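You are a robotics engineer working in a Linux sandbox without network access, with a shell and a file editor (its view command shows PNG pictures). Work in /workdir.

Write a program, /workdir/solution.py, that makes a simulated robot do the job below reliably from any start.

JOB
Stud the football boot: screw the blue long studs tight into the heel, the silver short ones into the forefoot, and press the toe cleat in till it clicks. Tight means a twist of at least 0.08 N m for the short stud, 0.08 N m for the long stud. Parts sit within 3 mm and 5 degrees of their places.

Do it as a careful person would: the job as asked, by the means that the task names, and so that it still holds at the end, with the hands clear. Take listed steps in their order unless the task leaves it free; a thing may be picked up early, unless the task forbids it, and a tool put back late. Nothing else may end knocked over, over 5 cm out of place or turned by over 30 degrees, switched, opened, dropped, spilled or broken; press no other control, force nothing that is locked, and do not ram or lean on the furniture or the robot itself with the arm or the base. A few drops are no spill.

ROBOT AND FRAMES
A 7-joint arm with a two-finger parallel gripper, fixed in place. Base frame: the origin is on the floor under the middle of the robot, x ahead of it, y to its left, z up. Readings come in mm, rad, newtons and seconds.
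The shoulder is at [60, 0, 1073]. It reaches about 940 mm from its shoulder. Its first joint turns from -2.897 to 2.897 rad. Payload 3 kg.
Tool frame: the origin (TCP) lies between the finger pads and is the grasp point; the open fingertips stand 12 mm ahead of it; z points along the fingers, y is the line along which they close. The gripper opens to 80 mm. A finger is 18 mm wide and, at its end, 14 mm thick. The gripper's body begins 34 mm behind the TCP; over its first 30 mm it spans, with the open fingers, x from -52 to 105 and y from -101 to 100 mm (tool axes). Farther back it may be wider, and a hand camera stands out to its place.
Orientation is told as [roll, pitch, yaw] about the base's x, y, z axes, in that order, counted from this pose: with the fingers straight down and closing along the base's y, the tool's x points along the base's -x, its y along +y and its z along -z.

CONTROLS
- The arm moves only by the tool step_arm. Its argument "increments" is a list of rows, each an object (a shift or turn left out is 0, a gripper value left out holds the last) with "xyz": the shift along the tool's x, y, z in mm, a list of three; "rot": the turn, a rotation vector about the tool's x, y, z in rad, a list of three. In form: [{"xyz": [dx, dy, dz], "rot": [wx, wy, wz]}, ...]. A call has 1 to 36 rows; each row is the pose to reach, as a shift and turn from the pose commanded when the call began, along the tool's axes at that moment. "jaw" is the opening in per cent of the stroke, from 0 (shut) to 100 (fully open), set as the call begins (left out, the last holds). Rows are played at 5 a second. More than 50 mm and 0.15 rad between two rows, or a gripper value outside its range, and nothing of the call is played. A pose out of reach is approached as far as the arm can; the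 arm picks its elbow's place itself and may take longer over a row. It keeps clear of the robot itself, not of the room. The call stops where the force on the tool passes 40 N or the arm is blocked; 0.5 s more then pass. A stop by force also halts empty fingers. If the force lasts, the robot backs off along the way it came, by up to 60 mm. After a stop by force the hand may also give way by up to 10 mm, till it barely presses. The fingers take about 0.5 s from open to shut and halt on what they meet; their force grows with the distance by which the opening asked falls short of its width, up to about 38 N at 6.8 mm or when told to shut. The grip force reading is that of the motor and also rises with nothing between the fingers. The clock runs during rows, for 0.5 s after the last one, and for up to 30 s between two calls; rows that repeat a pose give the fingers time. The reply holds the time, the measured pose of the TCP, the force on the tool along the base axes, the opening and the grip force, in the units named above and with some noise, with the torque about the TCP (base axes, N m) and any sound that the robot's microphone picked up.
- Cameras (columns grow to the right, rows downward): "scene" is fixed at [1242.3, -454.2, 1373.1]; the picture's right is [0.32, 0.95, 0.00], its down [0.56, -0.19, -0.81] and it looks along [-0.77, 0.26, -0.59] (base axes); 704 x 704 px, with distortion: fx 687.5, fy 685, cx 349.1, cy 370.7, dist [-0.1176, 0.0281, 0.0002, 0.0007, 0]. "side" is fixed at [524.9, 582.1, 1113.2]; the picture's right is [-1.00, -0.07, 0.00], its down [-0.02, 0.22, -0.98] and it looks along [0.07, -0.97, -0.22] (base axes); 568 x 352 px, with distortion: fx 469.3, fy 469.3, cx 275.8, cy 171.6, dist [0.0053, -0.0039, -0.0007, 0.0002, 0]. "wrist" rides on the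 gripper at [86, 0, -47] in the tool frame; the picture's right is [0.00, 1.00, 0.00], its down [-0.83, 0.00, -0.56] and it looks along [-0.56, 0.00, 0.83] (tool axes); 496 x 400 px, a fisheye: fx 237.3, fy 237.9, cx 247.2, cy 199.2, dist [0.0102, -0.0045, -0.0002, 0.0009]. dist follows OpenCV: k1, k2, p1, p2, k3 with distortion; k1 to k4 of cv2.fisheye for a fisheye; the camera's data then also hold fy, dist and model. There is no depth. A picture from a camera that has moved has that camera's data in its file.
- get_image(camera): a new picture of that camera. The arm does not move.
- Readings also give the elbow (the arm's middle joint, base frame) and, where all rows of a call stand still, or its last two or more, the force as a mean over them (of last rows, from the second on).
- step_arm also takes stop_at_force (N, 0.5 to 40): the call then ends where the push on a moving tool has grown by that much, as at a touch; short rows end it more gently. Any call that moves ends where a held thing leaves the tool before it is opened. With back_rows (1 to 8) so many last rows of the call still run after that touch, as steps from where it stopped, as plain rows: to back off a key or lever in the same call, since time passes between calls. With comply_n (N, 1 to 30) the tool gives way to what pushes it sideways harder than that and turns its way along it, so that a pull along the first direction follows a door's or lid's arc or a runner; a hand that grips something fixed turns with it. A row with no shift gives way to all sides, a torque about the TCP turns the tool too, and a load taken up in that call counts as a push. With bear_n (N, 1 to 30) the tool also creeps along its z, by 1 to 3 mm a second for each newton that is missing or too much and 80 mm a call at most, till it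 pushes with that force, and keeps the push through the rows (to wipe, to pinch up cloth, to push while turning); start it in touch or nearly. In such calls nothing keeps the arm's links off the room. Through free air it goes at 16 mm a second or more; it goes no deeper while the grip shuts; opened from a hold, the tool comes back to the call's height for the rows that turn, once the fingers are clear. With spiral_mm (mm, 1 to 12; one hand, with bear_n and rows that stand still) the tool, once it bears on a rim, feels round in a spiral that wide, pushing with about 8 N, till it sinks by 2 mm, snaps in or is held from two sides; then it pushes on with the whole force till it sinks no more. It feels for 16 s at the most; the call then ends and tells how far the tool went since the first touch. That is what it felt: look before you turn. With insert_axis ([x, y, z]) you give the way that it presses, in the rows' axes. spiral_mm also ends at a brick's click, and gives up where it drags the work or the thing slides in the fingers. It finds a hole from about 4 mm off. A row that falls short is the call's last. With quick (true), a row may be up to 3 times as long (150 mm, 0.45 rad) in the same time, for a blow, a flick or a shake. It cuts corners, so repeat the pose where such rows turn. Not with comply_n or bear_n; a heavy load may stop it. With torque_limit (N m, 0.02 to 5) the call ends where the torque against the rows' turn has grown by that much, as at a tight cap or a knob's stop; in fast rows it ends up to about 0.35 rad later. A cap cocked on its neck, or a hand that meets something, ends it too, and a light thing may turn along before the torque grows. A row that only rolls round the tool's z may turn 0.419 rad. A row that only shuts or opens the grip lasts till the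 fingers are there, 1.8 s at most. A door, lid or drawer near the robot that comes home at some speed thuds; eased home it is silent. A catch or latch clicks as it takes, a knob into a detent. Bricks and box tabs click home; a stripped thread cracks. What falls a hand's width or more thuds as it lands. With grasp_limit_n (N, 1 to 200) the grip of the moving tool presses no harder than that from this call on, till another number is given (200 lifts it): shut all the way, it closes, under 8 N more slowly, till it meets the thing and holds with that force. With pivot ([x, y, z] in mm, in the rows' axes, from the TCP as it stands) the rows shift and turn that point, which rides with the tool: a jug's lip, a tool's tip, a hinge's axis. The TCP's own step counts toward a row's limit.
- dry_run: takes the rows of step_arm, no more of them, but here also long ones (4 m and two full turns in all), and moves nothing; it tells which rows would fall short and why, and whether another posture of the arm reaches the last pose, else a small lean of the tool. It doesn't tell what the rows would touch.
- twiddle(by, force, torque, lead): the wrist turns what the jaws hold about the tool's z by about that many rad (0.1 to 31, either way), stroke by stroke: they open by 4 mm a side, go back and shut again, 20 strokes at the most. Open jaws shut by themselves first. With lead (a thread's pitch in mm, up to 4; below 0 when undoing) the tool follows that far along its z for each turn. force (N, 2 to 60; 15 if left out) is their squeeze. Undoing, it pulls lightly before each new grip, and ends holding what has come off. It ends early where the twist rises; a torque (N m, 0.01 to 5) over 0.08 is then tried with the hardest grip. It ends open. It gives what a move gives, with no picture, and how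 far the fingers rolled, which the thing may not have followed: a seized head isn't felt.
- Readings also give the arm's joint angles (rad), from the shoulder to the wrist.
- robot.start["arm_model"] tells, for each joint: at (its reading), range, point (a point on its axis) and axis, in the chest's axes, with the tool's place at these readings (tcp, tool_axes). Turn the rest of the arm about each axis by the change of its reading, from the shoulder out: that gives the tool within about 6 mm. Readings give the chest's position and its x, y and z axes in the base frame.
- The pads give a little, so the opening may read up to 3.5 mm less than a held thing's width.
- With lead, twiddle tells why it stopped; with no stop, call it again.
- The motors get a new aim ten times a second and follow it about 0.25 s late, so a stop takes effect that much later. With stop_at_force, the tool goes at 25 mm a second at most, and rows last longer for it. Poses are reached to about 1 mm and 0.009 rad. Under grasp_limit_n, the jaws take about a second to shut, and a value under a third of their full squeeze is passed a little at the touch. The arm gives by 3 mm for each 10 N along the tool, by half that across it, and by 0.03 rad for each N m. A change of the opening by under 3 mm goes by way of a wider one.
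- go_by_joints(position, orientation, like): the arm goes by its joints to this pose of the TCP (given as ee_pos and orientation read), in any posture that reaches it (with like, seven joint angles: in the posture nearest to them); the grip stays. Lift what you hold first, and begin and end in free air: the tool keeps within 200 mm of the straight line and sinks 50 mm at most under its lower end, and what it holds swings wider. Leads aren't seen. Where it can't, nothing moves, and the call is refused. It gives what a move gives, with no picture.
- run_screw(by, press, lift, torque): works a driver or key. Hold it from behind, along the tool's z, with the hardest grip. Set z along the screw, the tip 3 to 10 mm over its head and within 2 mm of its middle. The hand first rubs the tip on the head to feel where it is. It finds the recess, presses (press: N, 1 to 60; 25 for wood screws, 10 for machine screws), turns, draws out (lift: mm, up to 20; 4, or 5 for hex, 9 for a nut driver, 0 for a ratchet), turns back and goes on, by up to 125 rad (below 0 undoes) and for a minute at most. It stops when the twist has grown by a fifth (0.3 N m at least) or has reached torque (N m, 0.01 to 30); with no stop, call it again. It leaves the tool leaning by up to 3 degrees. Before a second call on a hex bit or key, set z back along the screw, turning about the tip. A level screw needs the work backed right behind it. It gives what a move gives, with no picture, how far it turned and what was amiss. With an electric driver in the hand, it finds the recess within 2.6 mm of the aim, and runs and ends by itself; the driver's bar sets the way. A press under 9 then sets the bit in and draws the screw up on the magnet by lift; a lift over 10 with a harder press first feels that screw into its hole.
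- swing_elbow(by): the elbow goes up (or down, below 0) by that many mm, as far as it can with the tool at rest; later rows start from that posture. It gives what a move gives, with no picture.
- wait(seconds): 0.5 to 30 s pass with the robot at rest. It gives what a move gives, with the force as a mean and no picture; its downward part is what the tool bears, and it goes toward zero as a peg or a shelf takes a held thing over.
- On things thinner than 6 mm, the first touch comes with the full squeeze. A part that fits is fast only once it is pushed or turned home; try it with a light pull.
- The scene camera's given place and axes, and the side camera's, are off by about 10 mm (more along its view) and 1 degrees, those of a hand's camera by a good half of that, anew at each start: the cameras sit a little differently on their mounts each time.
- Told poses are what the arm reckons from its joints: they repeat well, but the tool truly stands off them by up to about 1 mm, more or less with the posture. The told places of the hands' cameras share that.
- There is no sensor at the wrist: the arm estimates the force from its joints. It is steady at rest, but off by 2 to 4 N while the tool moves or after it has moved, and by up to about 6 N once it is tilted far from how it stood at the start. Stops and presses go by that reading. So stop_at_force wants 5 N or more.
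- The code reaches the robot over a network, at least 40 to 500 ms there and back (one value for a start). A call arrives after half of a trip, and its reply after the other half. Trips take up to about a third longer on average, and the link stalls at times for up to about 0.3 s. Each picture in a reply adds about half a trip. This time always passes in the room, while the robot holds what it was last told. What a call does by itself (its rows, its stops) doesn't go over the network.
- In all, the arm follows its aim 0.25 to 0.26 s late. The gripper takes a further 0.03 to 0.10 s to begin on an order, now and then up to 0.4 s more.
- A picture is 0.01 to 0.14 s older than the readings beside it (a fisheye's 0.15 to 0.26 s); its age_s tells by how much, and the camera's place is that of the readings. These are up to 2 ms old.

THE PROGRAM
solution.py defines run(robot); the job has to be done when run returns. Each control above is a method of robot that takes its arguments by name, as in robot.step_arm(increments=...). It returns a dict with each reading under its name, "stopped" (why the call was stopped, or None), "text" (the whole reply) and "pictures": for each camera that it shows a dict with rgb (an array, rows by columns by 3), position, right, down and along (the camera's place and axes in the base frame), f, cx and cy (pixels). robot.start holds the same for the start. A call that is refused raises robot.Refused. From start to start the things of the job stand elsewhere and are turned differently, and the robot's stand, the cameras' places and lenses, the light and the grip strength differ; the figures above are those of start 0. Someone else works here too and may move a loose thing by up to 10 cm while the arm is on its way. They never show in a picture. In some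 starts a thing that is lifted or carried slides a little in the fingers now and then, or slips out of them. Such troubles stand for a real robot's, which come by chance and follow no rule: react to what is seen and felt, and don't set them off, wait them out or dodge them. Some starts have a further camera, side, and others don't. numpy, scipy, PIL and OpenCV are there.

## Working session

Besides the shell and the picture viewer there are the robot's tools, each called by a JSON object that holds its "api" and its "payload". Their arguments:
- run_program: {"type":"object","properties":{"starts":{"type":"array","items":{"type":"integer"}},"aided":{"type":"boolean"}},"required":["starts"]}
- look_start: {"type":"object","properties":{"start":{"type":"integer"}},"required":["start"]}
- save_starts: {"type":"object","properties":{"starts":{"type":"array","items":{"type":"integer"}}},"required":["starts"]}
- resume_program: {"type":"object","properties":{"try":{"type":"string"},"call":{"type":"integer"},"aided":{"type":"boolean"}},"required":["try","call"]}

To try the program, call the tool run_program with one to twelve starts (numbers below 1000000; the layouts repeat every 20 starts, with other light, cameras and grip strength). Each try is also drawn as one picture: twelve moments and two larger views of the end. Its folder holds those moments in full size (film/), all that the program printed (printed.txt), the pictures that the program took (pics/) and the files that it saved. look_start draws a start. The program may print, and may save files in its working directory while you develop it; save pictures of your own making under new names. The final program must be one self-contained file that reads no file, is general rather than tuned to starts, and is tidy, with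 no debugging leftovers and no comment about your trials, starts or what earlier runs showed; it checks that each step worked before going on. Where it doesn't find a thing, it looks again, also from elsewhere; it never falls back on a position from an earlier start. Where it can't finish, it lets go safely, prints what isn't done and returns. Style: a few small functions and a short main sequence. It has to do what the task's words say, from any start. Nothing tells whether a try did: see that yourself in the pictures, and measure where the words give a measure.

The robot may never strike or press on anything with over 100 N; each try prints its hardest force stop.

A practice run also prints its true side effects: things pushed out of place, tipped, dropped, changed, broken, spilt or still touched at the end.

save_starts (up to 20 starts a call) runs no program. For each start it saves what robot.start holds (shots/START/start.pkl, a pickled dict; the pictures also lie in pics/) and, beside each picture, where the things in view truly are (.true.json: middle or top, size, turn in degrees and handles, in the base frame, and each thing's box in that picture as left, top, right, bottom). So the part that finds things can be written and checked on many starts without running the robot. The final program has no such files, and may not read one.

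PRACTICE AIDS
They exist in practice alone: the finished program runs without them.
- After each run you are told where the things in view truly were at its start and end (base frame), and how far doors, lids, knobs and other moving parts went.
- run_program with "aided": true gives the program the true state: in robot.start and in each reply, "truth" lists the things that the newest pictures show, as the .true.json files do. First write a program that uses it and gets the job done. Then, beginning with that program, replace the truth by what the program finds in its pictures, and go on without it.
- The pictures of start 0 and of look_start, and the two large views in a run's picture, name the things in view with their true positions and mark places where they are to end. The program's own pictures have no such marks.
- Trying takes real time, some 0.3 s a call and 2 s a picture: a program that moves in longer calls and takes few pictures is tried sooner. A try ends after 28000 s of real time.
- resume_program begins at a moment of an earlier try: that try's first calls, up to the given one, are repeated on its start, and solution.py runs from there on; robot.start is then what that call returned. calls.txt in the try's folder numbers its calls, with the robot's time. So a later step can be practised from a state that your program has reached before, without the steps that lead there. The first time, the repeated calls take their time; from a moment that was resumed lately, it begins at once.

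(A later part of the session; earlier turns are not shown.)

```bash
cd /workdir; ls; wc -l src/*.py
```

```text
blocks.pkl
build.sh
c1.py
c2.py
cal.py
cal_028_start80.pkl
cal_028_start94.pkl
chk.py
ds.py
ed.py
eng.py
exp2.py
exp_base.py
final.sh
fix.pkl
head.py
insp.pkl
k2.py
kin.py
ld.py
lg.sh
lib.py
lib_old.py
maps.pkl
mont.py
moved.py
o.txt
o1.txt
o2.txt
par.sh
pics
runs
shots
solution.py
solution_036.py
src
src_028
src_034
src_036
srch.py
start0
surveys.pkl
t1.py
t10.py
t11.py
t12.py
t13.py
t14.py
t15.py
t16.py
t17.py
t18.py
t19.py
t2.py
t20.py
t21.py
t22.py
t23.py
t24.py
t25.py
t26.py
t27.py
t28.py
t29.py
t3.py
t4.py
t5.py
t6.py
t7.py
t7_after.txt
t7_before.txt
t8.py
t9.py
tr.py
v
vis.py
x_collect.py
x_dev.py
x_exp.py
x_res.py
z.py
  294 src/a_base.py
  171 src/b_find.py
  144 src/c_parts.py
  199 src/d_bench.py
   88 src/e_plan.py
  313 src/f_job.py
 1209 total
```

```bash
cd /workdir; cat src/a_*.py src/b_*.py
```

```text
"""Stud a football boot: long studs into the heel, short ones into the forefoot, then the toe cleat.

The boot's sockets serve to calibrate the wrist camera. Each part is then found by fitting its outline to close
pictures, stood upright on the table if need be, felt into its seat, made fast, and checked by feel and by sight.
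Lengths are in mm and angles in rad, in the robot's base frame unless a comment says otherwise.
"""
from collections import namedtuple
from contextlib import suppress
from functools import cached_property
from itertools import product

import cv2
import numpy as np
from scipy.optimize import least_squares
from scipy.spatial import ConvexHull
from scipy.spatial.transform import Rotation

rad = np.radians
UP = np.array([0., 0., 1.])
SHOULDER = np.array([60., 0., 1073.])
REACH = 712.  # from the shoulder to the wrist
TABLE = 720.
BLOCK_TOP = TABLE + 16
SOLE = TABLE + 145
BLOCK_HALVES, BOOT_HALVES = np.array([85, 45]), np.array([135, 65])
# The four forefoot sockets follow the two of the heel; the toe slot is last. The boot's x points to its toe.
SEATS = np.array([[-89.4, 26.5, 0], [-89.4, -26.5, 0], [18.7, 32.6, 0], [18.7, -34.8, 0],
                  [72.7, 37.2, 0], [72.7, -32.5, 0], [110.5, 5.6, 0]])
# Half the sole's outline; its face lies below the sockets' mouths.
TREAD = np.array([[-134, 8, -7], [-122, 27, -7], [-100, 38, -7], [-10, 37, -7], [50, 51, -7], [100, 45, -7],
                  [122, 30, -7], [134, 12, -7]])
STEPS = ['long stud'] * 2 + ['short stud'] * 4 + ['toe cleat']
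HOLES = np.array([[-60, -22, 0], [-20, -22, 0], [20, -22, 0], [60, -22, 0], [-60, 22, 0], [-20, 22, 0.]])
BLOCK_SLOT = np.array([45, 22, 0.])


class Trouble(Exception):
    """A step did not go as planned."""


class Lost(Exception):
    """There is no way to go on."""


# ---------------------------------------------------------------- geometry

class Pose(namedtuple('Pose', 'p R')):
    """A place and a rotation matrix."""

    def world(self, points):
        return np.asarray(points) @ self.R.T + self.p

    def local(self, points):
        return (np.asarray(points) - self.p) @ self.R

    def inside(self, pose):
        return Pose(self.local(pose.p), self.R.T @ pose.R)

    def carrying(self, pose):
        return Pose(self.world(pose.p), self.R @ pose.R)

    def shifted(self, by):
        return Pose(self.p + by, self.R)


def unit(v):
    return v / np.linalg.norm(v)


def turn(vector):
    return Rotation.from_rotvec(vector).as_matrix()


def wrap(angle, about=0., period=2 * np.pi):
    return about + (angle - about + period / 2) % period - period / 2


def bearing(v):
    return np.arctan2(v[1], v[0])


def azimuth(p):
    return bearing(p[:2] - SHOULDER[:2])


def gap(a, b):
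    """Horizontal distance."""
    return np.linalg.norm(a[..., :2] - b[..., :2], axis=-1)


def level(p, z):
    return np.array([p[0], p[1], z])


def beyond(pose, halves, points):
    """How far points are outside an oblong."""
    return (abs(pose.local(points))[..., :2] - halves).max(-1)


def grid(half_x, half_y, step):
    x, y = np.meshgrid(np.arange(-half_x, half_x + 1e-6, step), np.arange(-half_y, half_y + 1e-6, step))
    return np.dstack([x, y, 0 * x])


def tool(heading, pitch=0., side=0.):
    """Fingers down, the camera towards heading; a positive pitch lifts the camera's side."""
    return Rotation.from_euler('ZYX', [heading, -pitch, side + np.pi]).as_matrix()


def tool_angles(R):
    return np.array([bearing(R[:, 0]), np.arcsin(R[2, 0]), np.arctan2(-R[2, 1], -R[2, 2])])


def posture(pose):
    """Wrist, roll, elbow and whether the joints allow it, with the elbow at its highest."""
    z = pose.R[:, 2]
    flange = pose.p - 207 * z
    out = unit(np.cross(np.cross(z, flange - SHOULDER), z))
    for _ in range(8):
        wrist = flange - 88 * out
        span = np.linalg.norm(wrist - SHOULDER)
        along = (wrist - SHOULDER) / span
        lift = unit(UP - along[2] * along)
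        bend = np.arccos(min((393 ** 2 + span ** 2 - 327 ** 2) / (2 * 393 * span), 1))
        forearm = along * np.cos(bend + .21) - lift * np.sin(bend + .21)
        ahead = unit(forearm - (forearm @ z) * z)
        out = unit(out + ahead * np.sign(ahead @ out))
    elbow = wrist - 393 * (along * np.cos(bend) - lift * np.sin(bend))
    hinge = np.arctan2(forearm @ out, forearm @ z)
    spin = wrap(azimuth(pose.p) + np.pi - bearing(pose.R[:, 0]), -.78)
    return wrist, bearing(out @ pose.R), elbow, 290 < span < REACH and hinge > -.45 and -3.5 < spin < 1.9


def within_reach(pose):
    """The pose, drawn in towards the robot as far as need be."""
    while (excess := np.linalg.norm(posture(pose)[0] - SHOULDER) - REACH) > 0:
        pose = pose.shifted(-(excess + 1) * unit(level(pose.p - SHOULDER, 0)))
    return pose


# ---------------------------------------------------------------- the arm

class View:
    """A picture and its camera; mount corrects the told camera pose (shift and turn in its own axes)."""

    def __init__(self, picture, mount=np.zeros(6)):
        self.picture, self.rgb = picture, picture['rgb']
        axes = Rotation.from_matrix(np.array([picture['right'], picture['down'], picture['along']]).T)
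        self.told = Pose(np.array(picture['position'], float), axes.as_matrix())
        self.correct(mount)

    def correct(self, mount):
        self.camera = Pose(self.told.world(mount[:3]), self.told.R @ turn(mount[3:]))

    @cached_property
    def edges(self):
        return edge_field(self.rgb, .8, 2.5, .012)

    def project(self, points):
        pic, k, q = self.picture, self.picture['dist'], self.camera.local(points)
        r = np.hypot(q[..., 0], q[..., 1]) + 1e-9
        if pic['model'] == 'fisheye':
            t = np.arctan2(r, q[..., 2])
            scale = t * np.polyval([*k[3::-1], 1], t * t) / r
        else:
            depth = np.maximum(q[..., 2], 1)
            scale = np.polyval([k[1], k[0], 1], np.minimum((r / depth) ** 2, 1.5)) / depth
        return q[..., :2] * scale[..., None] * [pic['f'], pic['fy']] + [pic['cx'], pic['cy']]

    def sees(self, points):
        """Which points are in the picture and not behind the hand."""
        u, v = np.moveaxis(self.project(points), -1, 0)
        height, width = self.rgb.shape[:2]
        inside = (u > 3) & (u < width - 4) & (v > 3) & (v < height - 4)
        if self.picture['model'] != 'fisheye':
            return inside
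        u, v = u - self.picture['cx'], v - self.picture['cy']
        return inside & (np.hypot(u, v) < 250) & ((v < 50) | (abs(u) < 55) & (v < 135))

    def warp(self, points, image=None):
        return cv2.remap(self.rgb if image is None else image, self.project(points).astype(np.float32),
                         None, cv2.INTER_CUBIC, borderMode=cv2.BORDER_REPLICATE)


class Arm:
    def __init__(self, robot):
        self.robot, self.state, self.mount, self.clicked = robot, robot.start, np.zeros(6), False
        self.first_view, self.first_pose = View(robot.start['pictures']['wrist']), self.pose

    @property
    def pose(self):
        R = Rotation.from_euler('xyz', self.state['orientation']).as_matrix() @ np.diag([-1, 1, -1])
        return Pose(np.array(self.state['ee_pos'], float), R)

    @property
    def width(self):
        return self.state['gripper_width']

    @property
    def roll(self):
        """How far the camera's side is turned from pointing away from the robot."""
        return np.pi - self.state['joint angles'][6]

    def call(self, control, **args):
        try:
            self.state = getattr(self.robot, control)(**args)
        except self.robot.Refused as refusal:
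            raise Trouble(f'the robot refused a move ({refusal})') from refusal
        for sound in (self.state.get('heard') or '').split(', '):
            self.clicked = {'snap': True, 'pop': False}.get(sound, self.clicked)
        return self.state

    def look(self, camera='wrist'):
        picture = self.robot.get_image(camera=camera)['pictures'][camera]
        return View(picture, self.mount) if camera == 'wrist' else View(picture)

    def would_see(self, pose, points):
        """Whether the wrist camera would show all these points with the hand at that pose."""
        return self.first_view.sees(self.first_pose.world(pose.local(points))).all()

    def path(self, *goals, step=30.):
        """Poses on arcs about the robot through the goals, turning the way that the last joint allows."""
        stops, poses, roll = [], [], self.roll
        for pose in (self.pose, *goals):
            heading, pitch, side = tool_angles(pose.R)
            way = azimuth(pose.p)
            near = not stops or abs(wrap(heading - way - roll)) < .3
            roll = wrap(heading - way, roll if near else rad(225))
            stops.append(np.array([gap(pose.p, SHOULDER), way, pose.p[2], roll, pitch, side]))
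        for start, end in zip(stops, stops[1:]):
            change = end - start
            length = np.linalg.norm(change[:3] * [1, max(start[0], end[0]), 1])
            count = int(max(length / step, abs(change[[1, 3, 4, 5]]).sum() / .13)) + 1
            poses += [Pose(np.array([SHOULDER[0] + r * np.cos(a), r * np.sin(a), z]), tool(a + roll, pitch, side))
                      for r, a, z, roll, pitch, side in np.linspace(start, end, count + 1)[1:]]
        return poses

    def follow(self, poses, **args):
        """Plays the poses; tells whether the hand was stopped on the way."""
        for first in range(0, len(poses), 22):
            now, leg = self.pose, poses[first:first + 22]
            rows = [dict(xyz=list(now.local(p)), rot=list(Rotation.from_matrix(now.R.T @ R).as_rotvec()))
                    for p, R in leg]
            stopped = self.call('step_arm', increments=rows, **args)['stopped'] or ''
            if 'blocked' in stopped:
                raise Trouble('the arm met something')
            if stopped:
                return True
            if self.miss(leg[-1]) > 12:
                raise Trouble('the arm did not get where it was sent')
        return False

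    def miss(self, goal):
        turned = Rotation.from_matrix(goal.R.T @ self.pose.R).magnitude()
        return max(np.linalg.norm(goal.p - self.pose.p), 70 * turned)

    def glide(self, poses, **args):
        if self.follow(poses, **args):
            raise Trouble('the hand met something or lost what it held')

    def move(self, goal, **args):
        self.glide([within_reach(pose) for pose in self.path(goal)[:-1]] + [goal], **args)

    def settle(self, goal):
        self.move(goal)
        if self.miss(goal) > .7:
            self.move(goal)

    def rise(self, by):
        self.move(within_reach(self.pose.shifted(by * UP)))

    def straighten(self):
        """Goes, high over the table, to a posture from which the arm moves freely: elbow up and fingers down."""
        self.rise(max(TABLE + 315 - self.pose.p[2], 0))
        way = float(np.clip(azimuth(self.pose.p), -1.6, 1.6))
        goal = Pose(SHOULDER + turn(way * UP) @ [580, 0, 0], tool(way + np.pi))
        with suppress(Trouble):
            self.call('go_by_joints', position=list(goal.p), orientation=[0, 0, way], like=[way, .2, 0, 1.9, 0, 1.2, 0])
        self.move(goal)
        self.call('swing_elbow', by=200)

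    def clear(self):
        """Rises above everything on the table."""
        if self.pose.R[2, 2] > -.95 or self.state['elbow'][2] < posture(self.pose)[2][2] - 50:
            self.straighten()
        elif self.pose.p[2] < TABLE + 240:
            self.rise(TABLE + 250 - self.pose.p[2])

    def touch(self, goal, step=1.):
        """Goes towards the goal till the hand meets something; tells whether it did."""
        return self.follow(self.path(goal, step=step), stop_at_force=5)

    def jaws(self, opening):
        self.call('step_arm', increments=[{}], jaw=min(opening / .8, 100))


# ---------------------------------------------------------------- finding the boot and the block

SOCKET = [(0, 0, r, r, r) for r in (3.7, 5.3)]
SLOT = [(0, 0, 3.8, 11.75, 2.8), (0, 0, 6, 14, 5)]
Oblong = namedtuple('Oblong', 'top halves colour outline')
BLOCK = Oblong(BLOCK_TOP, BLOCK_HALVES, (1, .3, -.6), [(0, 0, 85, 45, 0)] + [(x, y, *[3.25] * 3) for x, y, _ in HOLES])
BOOT = Oblong(SOLE, (125, 42), (1, 0, -1), [(x, y, r, r, r) for x, y, _ in SEATS[:6] for r in (3.7, 5.3, 9)]
              + [(*SEATS[6, :2], *sizes) for _, _, *sizes in SLOT])


def edge_field(image, blur, spread, noise):
    """Edge strength, evened out for contrast, times the cosine and sine of twice its normal's angle."""
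    light = cv2.GaussianBlur(np.log(image.astype(np.float32) + 20), (0, 0), blur)
    gx, gy = cv2.Sobel(light, -1, 1, 0) / 8, cv2.Sobel(light, -1, 0, 1) / 8
    xx, yy, xy = (gx * gx).mean(2), (gy * gy).mean(2), (gx * gy).mean(2)
    return np.dstack([xx - yy, 2 * xy]) / (cv2.GaussianBlur(xx + yy, (0, 0), spread) + noise ** 2)[..., None]


def plane_edges(view, points, step):
    return edge_field(view.warp(points), .5 / step, 1.5 / step, .015 * step) * view.sees(points)[..., None]


def outline_fit(edges, outline, step, angle=0.):
    """How well rounded rectangles (x, y, half sizes, radius) fit the edges, at each point of a plane."""
    size = np.ceil(max(np.hypot(x, y) + max(halves) for x, y, *halves in outline)) + 4
    points, kernel = (grid(size, size, step) @ turn(angle * UP))[..., :2], 0
    for x, y, half_x, half_y, radius in outline:
        q = abs(points - [x, y]) - [half_x - radius, half_y - radius]
        distance = np.linalg.norm(np.maximum(q, 0), axis=2) + np.minimum(q.max(2), 0) - radius
        kernel = kernel + np.exp(-(distance / step / .9) ** 2 + 2j * np.arctan2(*np.gradient(distance)))
    kernel /= abs(kernel).sum()
    return cv2.filter2D(edges[..., 0], -1, kernel.real) + cv2.filter2D(edges[..., 1], -1, kernel.imag)


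def summit(score, points, near, radius):
    """The best scoring point within a radius, between the pixels, and its score."""
    allowed = np.where(gap(points, near) < radius, score, -9)[1:-1, 1:-1]
    i, j = np.add(np.unravel_index(allowed.argmax(), allowed.shape), 1)
    di, dj = (np.clip((a - c) / min(2 * (a + c) - 4 * b, -1e-6), -1, 1)
              for a, b, c in (score[i - 1:i + 2, j], score[i, j - 1:j + 2]))
    p = points[i, j]
    return p + di * (points[i + 1, j] - p) + dj * (points[i, j + 1] - p), score[i, j]


def find_patch(view, oblong, away):
    """The oblong within reach that stands out most in its colour, and how clearly it does."""
    points = grid(550, 900, 5) + [350, 0, oblong.top]
    seen = view.sees(points)
    value = view.warp(points) @ np.float32(oblong.colour)
    value[~seen] = np.median(value[seen])
    seen &= (gap(points, SHOULDER) < 900) & (away is None or gap(points, away) > 190)
    found = []
    for angle in rad(np.arange(0, 180, 6)):
        outside = beyond(Pose(0, turn(angle * UP)), oblong.halves, grid(160, 160, 5))
        (inner, inner2), (outer, outer2) = ([cv2.filter2D(value ** n, -1, zone / zone.sum()) for n in (1, 2)]
                                            for zone in (outside < -4, abs(outside - 19) < 11))
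        score = seen * (inner - outer) / (np.sqrt(abs(inner2 - inner ** 2 + outer2 - outer ** 2)) + 15)
        found.append((Pose(points.reshape(-1, 3)[score.argmax()], turn(angle * UP)), score.max()))
    return max(found, key=lambda f: f[1])


def over(point, roll, ahead, z):
    """A hand pose for looking at a point that lies ahead of the fingers on the camera's side."""
    R = tool(azimuth(point) + np.pi + rad(roll))
    return within_reach(Pose(level(point - ahead * R[:, 0], z), R))


def search_patch(arm, oblong, away=None):
    """Finds an oblong from above: where the scene camera shows it, else anywhere round the robot."""
    arm.clear()
    scenes = arm.look('scene'), View(arm.robot.start['pictures']['scene'])  # the arm may hide it in one of them
    guesses = sorted((find_patch(view, oblong, away) for view in scenes), key=lambda guess: -guess[1])
    around = [SHOULDER + turn(angle * UP) @ [620, 0, 0] for angle in np.linspace(-1.6, 1.6, 7)]
    for place in [pose.p for pose, _ in guesses] + sorted(around, key=lambda place: gap(place, arm.pose.p)):
        for _ in range(2):
            arm.move(over(place, 0, -30, TABLE + 340), jaw=100)
            arm.call('swing_elbow', by=200)
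            pose, score = find_patch(arm.look(), oblong, away)
            if score > 1.3:
                return pose
            if score < 1:
                break
            place = pose.p
    raise Trouble('the boot or the stud block is not to be seen')


def spot_sockets(view, boot, wide):
    """Where the sockets are in a picture, as (number, pixel, score); wide allows for a raw camera pose."""
    plane = grid(160, 90, .5)
    score = outline_fit(plane_edges(view, boot.world(plane), .5), SOCKET, .5)
    guess = SEATS[:6]
    if wide:
        near, tries = cv2.dilate(score, np.ones((9, 9))), []
        for scale, angle in product(np.arange(.84, 1.19, .03), rad(np.arange(-9, 10, 3))):
            spots = scale * SEATS[:6] @ turn(angle * UP)
            total = sum(near[i - 56:i + 57, j - 56:j + 57] for j, i, _ in np.int32(2 * (spots + [160, 90, 0])))
            tries.append((total.max(), spots + grid(28, 28, .5).reshape(-1, 3)[total.argmax()]))
        guess = max(tries, key=lambda t: t[0])[1]
    peaks = [summit(score, plane, spot, 3.5) for spot in guess]
    return [(k, view.project(boot.world(p)), s) for k, (p, s) in enumerate(peaks) if s > .35]


def adjust(views, boot):
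    """Fits the wrist camera's mount, and the pose of the boot on its stand, to the sockets seen in several views."""
    def placed(x):
        R = turn(x[8:]) @ boot.R
        return Pose(level(x[6:8], SOLE + (np.hypot(R[2, :2], .001) - .001) @ [115, 55]), R)

    def misfit(x):
        errors = [x[8:10]]
        for view, spots in zip(views, seen):
            view.correct(x[:6])
            pixels = view.project(placed(x).world(SEATS))
            errors += [pixels[k] - pixel for k, pixel, _ in spots]
        return np.concatenate(errors)

    x = np.r_[np.zeros(6), boot.p[:2], 0, 0, 0]
    for wide in (True, False, False, False):
        seen = [spot_sockets(view, placed(x), wide) for view in views]
        x = least_squares(misfit, x, loss='soft_l1', f_scale=3 if wide else .5, x_scale='jac').x
        errors = misfit(x)
    print('#adjust', x.round(3).tolist(), placed(x).p[2].round(1), len(errors) // 2, np.median(abs(errors)).round(2))
    if len(errors) < 50 or np.median(abs(errors)) > .8:
        raise Trouble('the sockets are not to be made out')
    return x[:6], placed(x)


def calibrate(arm):
    """Finds the boot and learns from its sockets how the wrist camera sits."""
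    boot = search_patch(arm, BOOT)
    views = []
    for roll, ahead, z in ((-90, 40, 110), (-90, 0, 70), (0, 10, 130), (0, -20, 70),
                           (90, 40, 110), (90, 0, 70), (180, 60, 110), (180, 0, 70)):
        arm.move(over(boot.p, roll, ahead, SOLE + z))
        views.append(arm.look())
    boot = max(boot, Pose(boot.p, turn(np.pi * UP) @ boot.R),
               key=lambda b: sum(s for view in views[::2] for *_, s in spot_sockets(view, b, True)))
    arm.mount, boot = adjust(views, boot)
    return boot, views


def fit_oblong(views, oblong, guess, angles):
    """The pose of the block or the boot near a guess, trying turns in degrees, and how well its outline fits."""
    plane = grid(150, 85, 1)
    edges = np.mean([plane_edges(view, guess.world(plane), 1) for view in views], 0)
    point, score, angle = max(((*summit(outline_fit(edges, oblong.outline, 1, a), plane, np.zeros(2), 25), a)
                               for a in rad(angles)), key=lambda found: found[1])
    return Pose(guess.world(point), turn(angle * UP) @ guess.R), score


def look_down(arm, point):
    """Pictures of a place from high enough to clear everything, from four sides."""
    views = []
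    arm.clear()
    for roll in (-90, 0, 90, 180):
        arm.move(over(point, roll, -15, TABLE + 245))
        views.append(arm.look())
    return views


def find_block(arm, boot):
    """The stud block's pose, and the pictures from above that show it."""
    guess = search_patch(arm, BLOCK, boot.p)
    views = look_down(arm, guess.p)
    block, score = fit_oblong(views, BLOCK, guess, np.add.outer([0, 180], np.arange(-8, 9)).ravel())
    print('#oblong', block.p.round(1), round(score, 2))
    if score < .4:
        raise Trouble('the stud block is not to be made out')
    return block, views
```

```bash
cd /workdir; cat src/c_*.py src/d_*.py
```

```text
# ---------------------------------------------------------------- the studs and the cleat

FOOT = 9.5  # from a part's origin, where it is held, down to the end of its pin or tongue
LEAST_FIT = {'long stud': .56, 'short stud': .56, 'toe cleat': .8}  # of an outline to the pictures' edges
Part = namedtuple('Part', 'kind tilt pose floor score fit lift', defaults=(None, 0))


def ring(height, radius, half_x=0., half_y=0., n=24):
    angles = (np.arange(n) + .5) * 2 * np.pi / n
    x, y = np.cos(angles), np.sin(angles)
    return np.c_[radius * x + half_x * np.sign(x), radius * y + half_y * np.sign(y), np.full(n, height - FOOT)]


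class Shape:
    """Convex pieces, each spanned by rings, and the tilts in degrees at which the whole can rest."""

    def __init__(self, rests, *pieces):
        self.rests, self.corners = rests, np.vstack([np.vstack(rings) for rings in pieces])
        hulls, bits = [ConvexHull(np.vstack(rings)) for rings in pieces], []
        self.faces = [np.unique(hull.equations.round(6), axis=0) for hull in hulls]
        for piece, hull in enumerate(hulls):
            for (i, corner), j in np.ndenumerate(hull.neighbors):
                left, right = hull.equations[[i, j], :3]
                if j > i and left @ right < .9995:
                    a, b = hull.points[np.delete(hull.simplices[i], corner)]
                    n = int(np.linalg.norm(b - a) / 1.5) + 1
                    bits += [(a + (b - a) * (k + .5) / n, (b - a) / n, left, right, piece) for k in range(n)]
        self.middle, self.along, self.left, self.right, self.piece = map(np.array, zip(*bits))
        self.sharp = (self.left * self.right).sum(1) < .87

    def edges(self, eye):
        """Middles and extents of the bits of edge that show from a place."""
        left, right = self.left @ eye > 0, self.right @ eye > 0
        shown = np.flatnonzero((left != right) | left & right & self.sharp)
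        for piece, faces in enumerate(self.faces):
            slope = faces[:, :3] @ eye + 1e-9
            meets = -(self.middle[shown] @ faces[:, :3].T + faces[:, 3] + .02) / slope
            missed = np.maximum(meets[:, slope < 0].max(1), 0) > meets[:, slope > 0].min(1)
            shown = shown[missed | (self.piece[shown] == piece)]
        return self.middle[shown], self.along[shown]

    def resting(self, tilt, heading, point):
        R = turn(heading * UP) @ turn([0, rad(tilt), 0])
        return Pose(point - (self.corners @ R[2]).min() * UP, R)


def stud(length, lying):
    return Shape((0, 40, 90, lying, 180), [ring(0, 2.4, n=12), ring(5.5, 2.4, n=12)],
                 [ring(5.5, 9.24, n=6), ring(13.5, 9.24, n=6)], [ring(13.5, 7.9), ring(length, 5)])


SHAPES = {'long stud': stud(23.5, 107), 'short stud': stud(18.5, 122), 'toe cleat': Shape(
    (0, 90, 180), [ring(0, 1.5, .7, 8.9, 16), ring(1.2, 1.8, 1, 9.2, 16), ring(6, 1.8, 1, 9.2, 16)],
    [ring(6, 3.3, 2.7, 10.7, 16), ring(15, 3.3, 2.7, 10.7, 16), ring(20, .5, 2.7, 10.5, 16)])}


def match(shape, pose, views, shifts, floor=-np.inf):
    """The best of a grid of shifts by the pictures' edges: its score, its score per pixel and the pose."""
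    total = length = 0
    for view in views:
        middle, along = shape.edges(pose.local(view.camera.p))
        middle, along = pose.world(middle), along @ pose.R.T
        start, end = (view.project((middle + half * along)[middle[:, 2] > floor]) for half in (-.5, .5))
        pixels, angle = (start + end) / 2, 2 * bearing((end - start).T)
        crowd = np.exp(-((pixels[:, None] - pixels) ** 2).sum(2) / 8) * np.cos(angle[:, None] - angle).clip(0)
        weight = gap(start, end) / np.maximum(1, crowd @ gap(start, end) / 5)
        moves = view.project(pose.p + shifts.reshape(-1, 1, 3)) - view.project(pose.p)
        edges = cv2.remap(view.edges, np.float32(pixels + moves), None, cv2.INTER_LINEAR)
        agree = (-edges[..., 0] * np.cos(angle) - edges[..., 1] * np.sin(angle)).clip(-.5, 1.6)
        score = ((agree - .45) @ weight).reshape(shifts.shape[:2])
        total, length = total + (score + cv2.dilate(score, np.ones((3, 3)))) / 2, length + weight.sum()
    return total.max(), total.max() / length + .45, pose.shifted(shifts.reshape(-1, 3)[total.argmax()])


def fit_part(kind, tilt, point, views, floor):
    """The part of this kind and tilt, with its lowest point near the given one, that fits the pictures best.

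    It is placed at the given height; its lift tells how much higher it shows.
    """
    shape, heading, lift = SHAPES[kind], 0, 0
    all_round = range(0, 360 if tilt % 180 else 180 if kind == 'toe cleat' else 60, 12)
    for turns, lifts, shifts in ((all_round, [0], grid(7, 7, 1)), ([0], range(-2, 3), grid(2, 2, .5)),
                                 (range(-9, 10, 3), [0], grid(1.4, 1.4, .35))):
        score, fit, pose, heading, lift = max(
            ((*match(shape, shape.resting(tilt, h, point + z * UP), views, shifts, floor + z - .2), h, z)
             for h, z in product(heading + rad(turns), np.add(lift, lifts))), key=lambda found: found[0])
        point = level(pose.p, point[2])
    return Part(kind, tilt, pose.shifted(-lift * UP), floor, score, fit, lift)


def over_sole(boot, points):
    x, y, _ = np.moveaxis(boot.local(points), -1, 0)
    return abs(y) < np.interp(x, TREAD[:, 0], TREAD[:, 1], 0, 0)


def ring_fit(view, points, block, boot):
    """How much like the middle of a part each point of a level grid looks, leaving out the block and the boot."""
    rays = points - view.camera.p
    base, top, upper, sole = (beyond(pose, halves, points + rays * (z - points[..., 2:]) / rays[..., 2:])
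                              for pose, halves, heights in ((block, BLOCK_HALVES, (TABLE, BLOCK_TOP)),
                                                            (boot, BOOT.halves, (SOLE - 70, SOLE))) for z in heights)
    edges = edge_field(view.warp(points), .8, 2.5, .012)
    edges[(abs(top) < 2) | (abs(np.minimum(base, top)) < 2)] = 0
    hidden = ~view.sees(points) | (points[0, 0, 2] < SOLE < view.camera.p[2]) & (np.minimum(upper, sole) < 9)
    return np.ma.array(outline_fit(edges, [(0, 0, r, r, r) for r in (6, 7.5, 9, 10.5)], 1), mask=hidden)


def spot_parts(views, block, boot, centre, radius):
    """What may be parts, best first; till seen from close by, each counts as an upright stud of its colour."""
    points = grid(radius + 15, radius + 15, 1) + level(centre, 0)
    floors = np.select([over_sole(boot, points), beyond(block, BLOCK_HALVES, points) < 0],
                       [boot.p[2] + TREAD[0, 2], BLOCK_TOP], TABLE)
    score = np.zeros(floors.shape)
    for floor in np.unique(floors):
        fits = np.ma.array([ring_fit(view, points + (floor + FOOT) * UP, block, boot) for view in views])
        score += (floors == floor) * (fits.count(0) > 1) * fits.mean(0).filled(0)
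    for seat in boot.world([*SEATS, SEATS[6] + [0, 9, 0], SEATS[6] - [0, 9, 0]]):
        score[gap(points, seat) < 14] = 0
    peaks = (score == cv2.dilate(score, np.ones((13, 13)))) & (score > .17) & (gap(points, centre) < radius)
    parts = []
    for point, floor, value in zip(points[peaks], floors[peaks], score[peaks]):
        point[2] = floor + FOOT
        _, green, blue = np.median([view.warp(point + grid(4, 4, 2)).mean((0, 1))
                                    for view in views if view.sees(point)], 0) + 20
        parts.append(Part('long stud' if blue > 1.2 * green else 'short stud', 0, Pose(point, np.eye(3)), floor, value))
    return sorted(parts, key=lambda part: -part.score)


def identify(spot, views, block):
    """The part, if any, that explains close views of a spot: lying on a surface, or stuck in the block."""
    point = spot.pose.p
    views, outside = [view for view in views if view.sees(point)], beyond(block, BLOCK_HALVES, point)
    guesses = [(kind, tilt, floor, floor) for floor in ((TABLE, BLOCK_TOP) if abs(outside) < 4 else [spot.floor])
               for kind in SHAPES if (kind == 'long stud') == (spot.kind == 'long stud')
               for tilt in SHAPES[kind].rests]
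    if gap(block.world(HOLES), point).min() < 7:
        guesses.append((spot.kind, 0, BLOCK_TOP - 5.5, BLOCK_TOP))
    if gap(block.world(BLOCK_SLOT), point) < 12:
        guesses.append(('toe cleat', 0, BLOCK_TOP + 1, BLOCK_TOP + 7))
    parts = [fit_part(kind, tilt, level(point, foot), views, floor) for kind, tilt, foot, floor in guesses]
    print('#fit', round(spot.score, 2), [(p.kind[0], p.tilt, round(p.score), round(float(p.fit), 2), int(p.lift)) for p in sorted(parts, key=lambda p: -p.score)[:2]])
    return max((part for part in parts if part.fit > LEAST_FIT[part.kind]), key=lambda part: part.score, default=None)


# ---------------------------------------------------------------- keeping clear of what is on the table

def box(x, y, z, step):
    return np.array(list(product(*(np.linspace(a, b, int((b - a) / step) + 2) for a, b in (x, y, z)))))


FINGER = np.vstack([box((-9, 9), (0, 14), (-10, 12), 4), box((-9, 9), (0, 26), (-34, -10), 8)])
HAND = np.vstack([box((-26, 26), (-102, 102), (-100, -36), 14), box((-52, -20), (-20, 20), (-85, -45), 14),
                  box((20, 100), (-22, 22), (-90, -50), 14), box((-65, 65), (-65, 65), (-260, -100), 28)])
# The wrist's joint, which stands out to one side, at a roll of zero.
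KNUCKLE = np.array([[56 * np.cos(a) - 88, y, 56 * np.sin(a) - 207]
                    for a, y in product(rad(range(0, 360, 20)), range(-125, 56, 15))])
EYE = np.array([86, 0, -47])
LOOK_OFFSETS = (25, 0), (0, 0), (-30, 0), (25, -70), (25, 70), (60, -70), (60, 70)  # from the hand to the point
BALL = np.array([unit(corner) for corner in box((-1, 1), (-1, 1), (-1, -.01), .6)])
BERTH = 32  # round the foot of clutter, for what may overhang it
CHART_CORNER, CHART_SIZE = np.array([-1100, -1200]), 2400


def knuckle(pose, roll):
    return pose.world(KNUCKLE @ turn(roll * UP).T)


def body(pose, opening):
    """Points all over the fingers, the hand, the forearm, and the wrist wherever the elbow's drift may take it."""
    finger = FINGER + [0, opening / 2, 0]
    wrist, roll, elbow, _ = posture(pose)
    return np.vstack([pose.world(np.vstack([finger, finger * [1, -1, 1], HAND])),
                      *(knuckle(pose, roll + drift) for drift in (-.5, 0, .5)),
                      *(point + 85 * BALL for point in np.linspace(wrist, elbow, 6))])


def cells(points):
    return np.int32(points[..., :2] - CHART_CORNER + .5).clip(0, CHART_SIZE - 1)


def map_table(views, block, boot):
    """Points of bare table with how far it stays bare round them, and the outlines of the clutter on it."""
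    points = grid(560, 560, 5) + level((block.p + boot.p) / 2, TABLE)
    hues = np.ma.array([np.diff(np.log(view.warp(points, cv2.blur(view.rgb, (3, 3))) + 20.)) for view in views],
                       mask=[np.dstack([~view.sees(points)] * 2) for view in views])
    from_block, from_boot = beyond(block, BLOCK_HALVES, points), beyond(boot, BOOT_HALVES, points)
    votes = abs(hues - np.ma.median(hues[:, abs(from_block - 60) < 30].reshape(-1, 2), 0)).max(3) < .09
    share = votes.mean(0).filled(0)
    seen = (votes.count(0) > 1) & (gap(points, points.mean((0, 1))) < 560)
    plain = cv2.morphologyEx(np.uint8(seen & (share > .7)), cv2.MORPH_OPEN, np.ones((9, 9)))
    _, labels = cv2.connectedComponents(plain | (from_boot < 100) | (from_block < 50))
    frame = cv2.minAreaRect(np.argwhere(plain & (labels == labels.flat[from_block.argmin()]))[:, ::-1])
    inside = cv2.fillConvexPoly(np.zeros_like(plain), np.int32(cv2.boxPoints(frame)), 1)
    bare = cv2.medianBlur(np.uint8(seen & (share > .3) | (from_block < 30)), 5)
    clutter = inside & seen & ~bare & (from_boot > 60)
    outlines, _ = cv2.findContours(cv2.morphologyEx(clutter, cv2.MORPH_OPEN, np.ones((5, 5))),
                                   cv2.RETR_EXTERNAL, cv2.CHAIN_APPROX_SIMPLE)
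    room = 5 * cv2.distanceTransform(bare & inside, cv2.DIST_L2, 5)
    return points[::3, ::3][room[::3, ::3] > 38], [points[line[:, 0, 1], line[:, 0, 0]] for line in outlines]


class Bench:
    """What is known of the things on the table, and the moves that depend on it."""

    def __init__(self, arm):
        self.arm, self.parts, self.fitted, self.failed = arm, [], [], []
        self.holding, self.at_seat = None, False
        arm.straighten()
        self.boot, views = calibrate(arm)
        self.block, above = find_block(arm, self.boot)
        self.bare, self.clutter = map_table(views + above, self.block, self.boot)
        self.note_parts(above, self.block.p)

    def find_boot(self):
        """Looks whether the boot has moved, and what lies on and round it."""
        seen = search_patch(self.arm, BOOT)
        spin = turn(wrap(bearing(seen.R[:, 0]) - bearing(self.boot.R[:, 0]), period=np.pi) * UP)
        views = look_down(self.arm, seen.p)
        boot, score = fit_oblong(views, BOOT, Pose(level(seen.p, self.boot.p[2]), spin @ self.boot.R), range(-9, 10))
        print('#boot', round(score, 2), (boot.world(SEATS) - self.boot.world(SEATS))[[0, 6]].round(1).tolist())
        if score > .15 and gap(boot.world(SEATS), self.boot.world(SEATS)).max() > 3:
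            self.fitted = [part._replace(pose=boot.carrying(self.boot.inside(part.pose))) for part in self.fitted]
            self.boot = boot
        self.note_parts(views, self.boot.p)

    def survey(self, centre=None):
        """Looks the table over anew, round the block or round another place."""
        if centre is None:
            self.block, views = find_block(self.arm, self.boot)
            self.note_parts(views, self.block.p)
        else:
            self.note_parts(look_down(self.arm, centre), centre)

    def note_parts(self, views, centre, radius=260):
        """Replaces what was known of the parts round a place by what the pictures show."""
        self.parts = [part for part in self.parts if gap(part.pose.p, centre) > radius - 60]
        self.chart(berth=BERTH // 2)
        self.parts += [spot for spot in spot_parts(views, self.block, self.boot, centre, radius)
                       if self.height(spot.pose.p) < spot.floor + 8
                       and min(gap(self.bare, spot.pose.p).min(), beyond(self.boot, BOOT_HALVES, spot.pose.p)) < 55]
        print('#survey', ' '.join(f'{s.kind[0]}{s.fit or s.score:.2f}@{s.pose.p[0]:.0f},{s.pose.p[1]:.0f}{"^" * int(s.floor > 800)}' for s in self.parts if s.score > .2))
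        self.chart()

    def doubt(self, grip):
        """A surcharge on grips much like those that have failed."""
        return sum(gap(grip.pose.p, pose.p) < 15 and np.trace(grip.pose.R.T @ pose.R) > 2.9 for pose in self.failed) / 2

    def crowding(self, pose):
        """The share of the hand and the arm that reaches into what is charted."""
        points = body(pose, 0)
        return (self.height(points) > points[:, 2]).mean()

    def chart(self, without=(), berth=BERTH):
        """Draws how high things stand over the table, a cell to the millimetre. Clutter counts as tall and wide."""
        corners = np.array([[-1, -1, 0], [1, -1, 0], [1, 1, 0], [-1, 1, 0]])
        things = [(self.block.world(corners * [*BLOCK_HALVES, 0]), BLOCK_TOP + 1, 1),
                  (self.block.world(corners * [6, 15, 0] + BLOCK_SLOT), BLOCK_TOP + 7, 1),
                  (self.boot.world(corners * [*BOOT_HALVES, 0]), TABLE + 15, 1),
                  (self.boot.world(np.vstack([TREAD, TREAD[::-1] * [1, -1, 1]])), self.boot.p[2] + TREAD[0, 2], 10),
                  (self.boot.world(corners * [7, 15, 0] + SEATS[6]), self.boot.p[2] + 1, 1)]
        things += [(seat + ring(FOOT, 10), seat[2] + 1, 1) for seat in self.boot.world(SEATS[:6])]
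        things += [(outline, TABLE + 230, 2 * berth) for outline in self.clutter]
        for part in self.parts + self.fitted:
            if not any(part is other for other in without) and (part.fit or part.score > .22):
                points = part.pose.world(SHAPES[part.kind].corners)
                outline = points[ConvexHull(points[:, :2]).vertices]
                things.append((outline, points[:, 2].max() + 2, 1 if part.fit else 8))
        self.heights = np.zeros((CHART_SIZE, CHART_SIZE), np.uint8)
        for outline, top, rim in sorted(things, key=lambda thing: thing[1]):
            cv2.fillPoly(self.heights, [cells(outline)], round(top - TABLE))
            cv2.polylines(self.heights, [cells(outline)], True, round(top - TABLE), rim)

    def height(self, points):
        return TABLE + self.heights[cells(points)[..., 1], cells(points)[..., 0]]

    def clash(self, pose, opening, margin):
        """How far the arm would have to rise from a pose to be clear of everything by a margin sideways."""
        points = body(pose, opening)
        return max((self.height(points + shift) - points[:, 2]).max() for shift in margin * ring(FOOT, 1, n=6))

    def allows(self, pose, opening, margin):
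        return posture(pose)[3] and self.clash(pose, opening, margin) < 0

    def travel(self, goal, **args):
        """Takes the hand to a pose, or as near over it as is clear: upright on the way, and over what is between."""
        arm = self.arm
        upright = [within_reach(Pose(p, tool(bearing(R[:, 0])))) for p, R in (arm.pose, goal)]
        poses = arm.path(*upright, goal)
        opening = max(arm.width, .8 * args.get('jaw', 0))
        heights = np.array([p[2] + max(self.clash(Pose(p, R), opening, 10) + 18, 0) for p, R in poses])
        apart = abs(np.subtract.outer(*[np.arange(len(poses))] * 2))
        heights = (heights - 25 * (apart - 1).clip(0)).max(1)
        poses = [within_reach(Pose(level(p, z), R)) for (p, R), z in zip(poses, heights)]
        arm.glide(arm.path(Pose(level(arm.pose.p, heights[0]), arm.pose.R)) + poses, **args)
        _, roll, elbow, _ = posture(arm.pose)
        if arm.state['elbow'][2] < elbow[2] - 20 or abs(wrap(arm.roll - roll)) > .5:
            arm.call('swing_elbow', by=200)

    def viewpoints(self, point):
        """Three clear hand poses that show a point from close by, at a slant and from different sides."""
        ways, chosen = [], []
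        for roll, (ahead, aside), up in product(rad(range(80, 361, 20)), LOOK_OFFSETS, (60, 95, 150, 260)):
            R = tool(azimuth(point) + roll)
            pose = within_reach(Pose(point - R @ [ahead, aside, up], R))
            sight = pose.world(EYE) - point
            ray = point + np.outer(np.linspace(.25, 1, 20), sight)
            hidden = (self.height(ray) > ray[:, 2]).any() or not self.arm.would_see(pose, point + grid(12, 12, 24))
            cost = np.linalg.norm(sight) / 100 + 5 * (np.arccos(unit(sight)[2]) - .6) ** 2 + abs(aside) / 500
            ways.append((cost + 3 * hidden + abs(roll - self.arm.roll) / 100, bearing(sight), roll, pose))
        for _ in range(3):
            ways.sort(key=lambda way: way[0] + sum((1 + np.cos(way[1] - other[1])) ** 2 / 3 for other in chosen))
            while len(ways) > 3 and not self.allows(ways[0][3].shifted(-18 * UP), 80, 10):
                ways.pop(0)
            chosen.append(ways.pop(0))
        chosen.sort(key=lambda way: way[2], reverse=self.arm.roll > rad(220))
        print('#views', [(round(float(c), 1), round(np.degrees(b)), round(np.degrees(r)), round(p.p[2])) for c, b, r, p in chosen])
        return [way[3] for way in chosen]

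    def look_round(self, point):
        views = []
        for pose in self.viewpoints(point):
            self.travel(pose, jaw=100)
            views.append(self.arm.look())
        return views

    def inspect(self, point):
        """Looks closely at a place and works out which parts lie there, and how."""
        views, found = self.look_round(point), []
        if beyond(self.block, BLOCK_HALVES, point) < 50:
            block, score = fit_oblong(views, BLOCK, self.block, np.arange(-3, 3.1, .75))
            print('#block', round(score, 2), (block.p - self.block.p).round(1))
            self.block = block if score > .4 else find_block(self.arm, self.boot)[0]
        spots = spot_parts(views, self.block, self.boot, point, 55)
        for spot in [spot for spot in spots if abs(spot.floor - point[2]) < 50][:6]:
            if all(gap(spot.pose.p, part.pose.p) > 13 for part in found):
                found += filter(None, [identify(spot, views, self.block)])
        print('#seen', [(part.kind, part.tilt, part.pose.p.round(1).tolist()) for part in found])
        self.parts = found + [part for part in self.parts if gap(part.pose.p, point) > 48
                              and all(gap(part.pose.p, other.pose.p) > 14 for other in found)]
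        self.chart()
        return found
```

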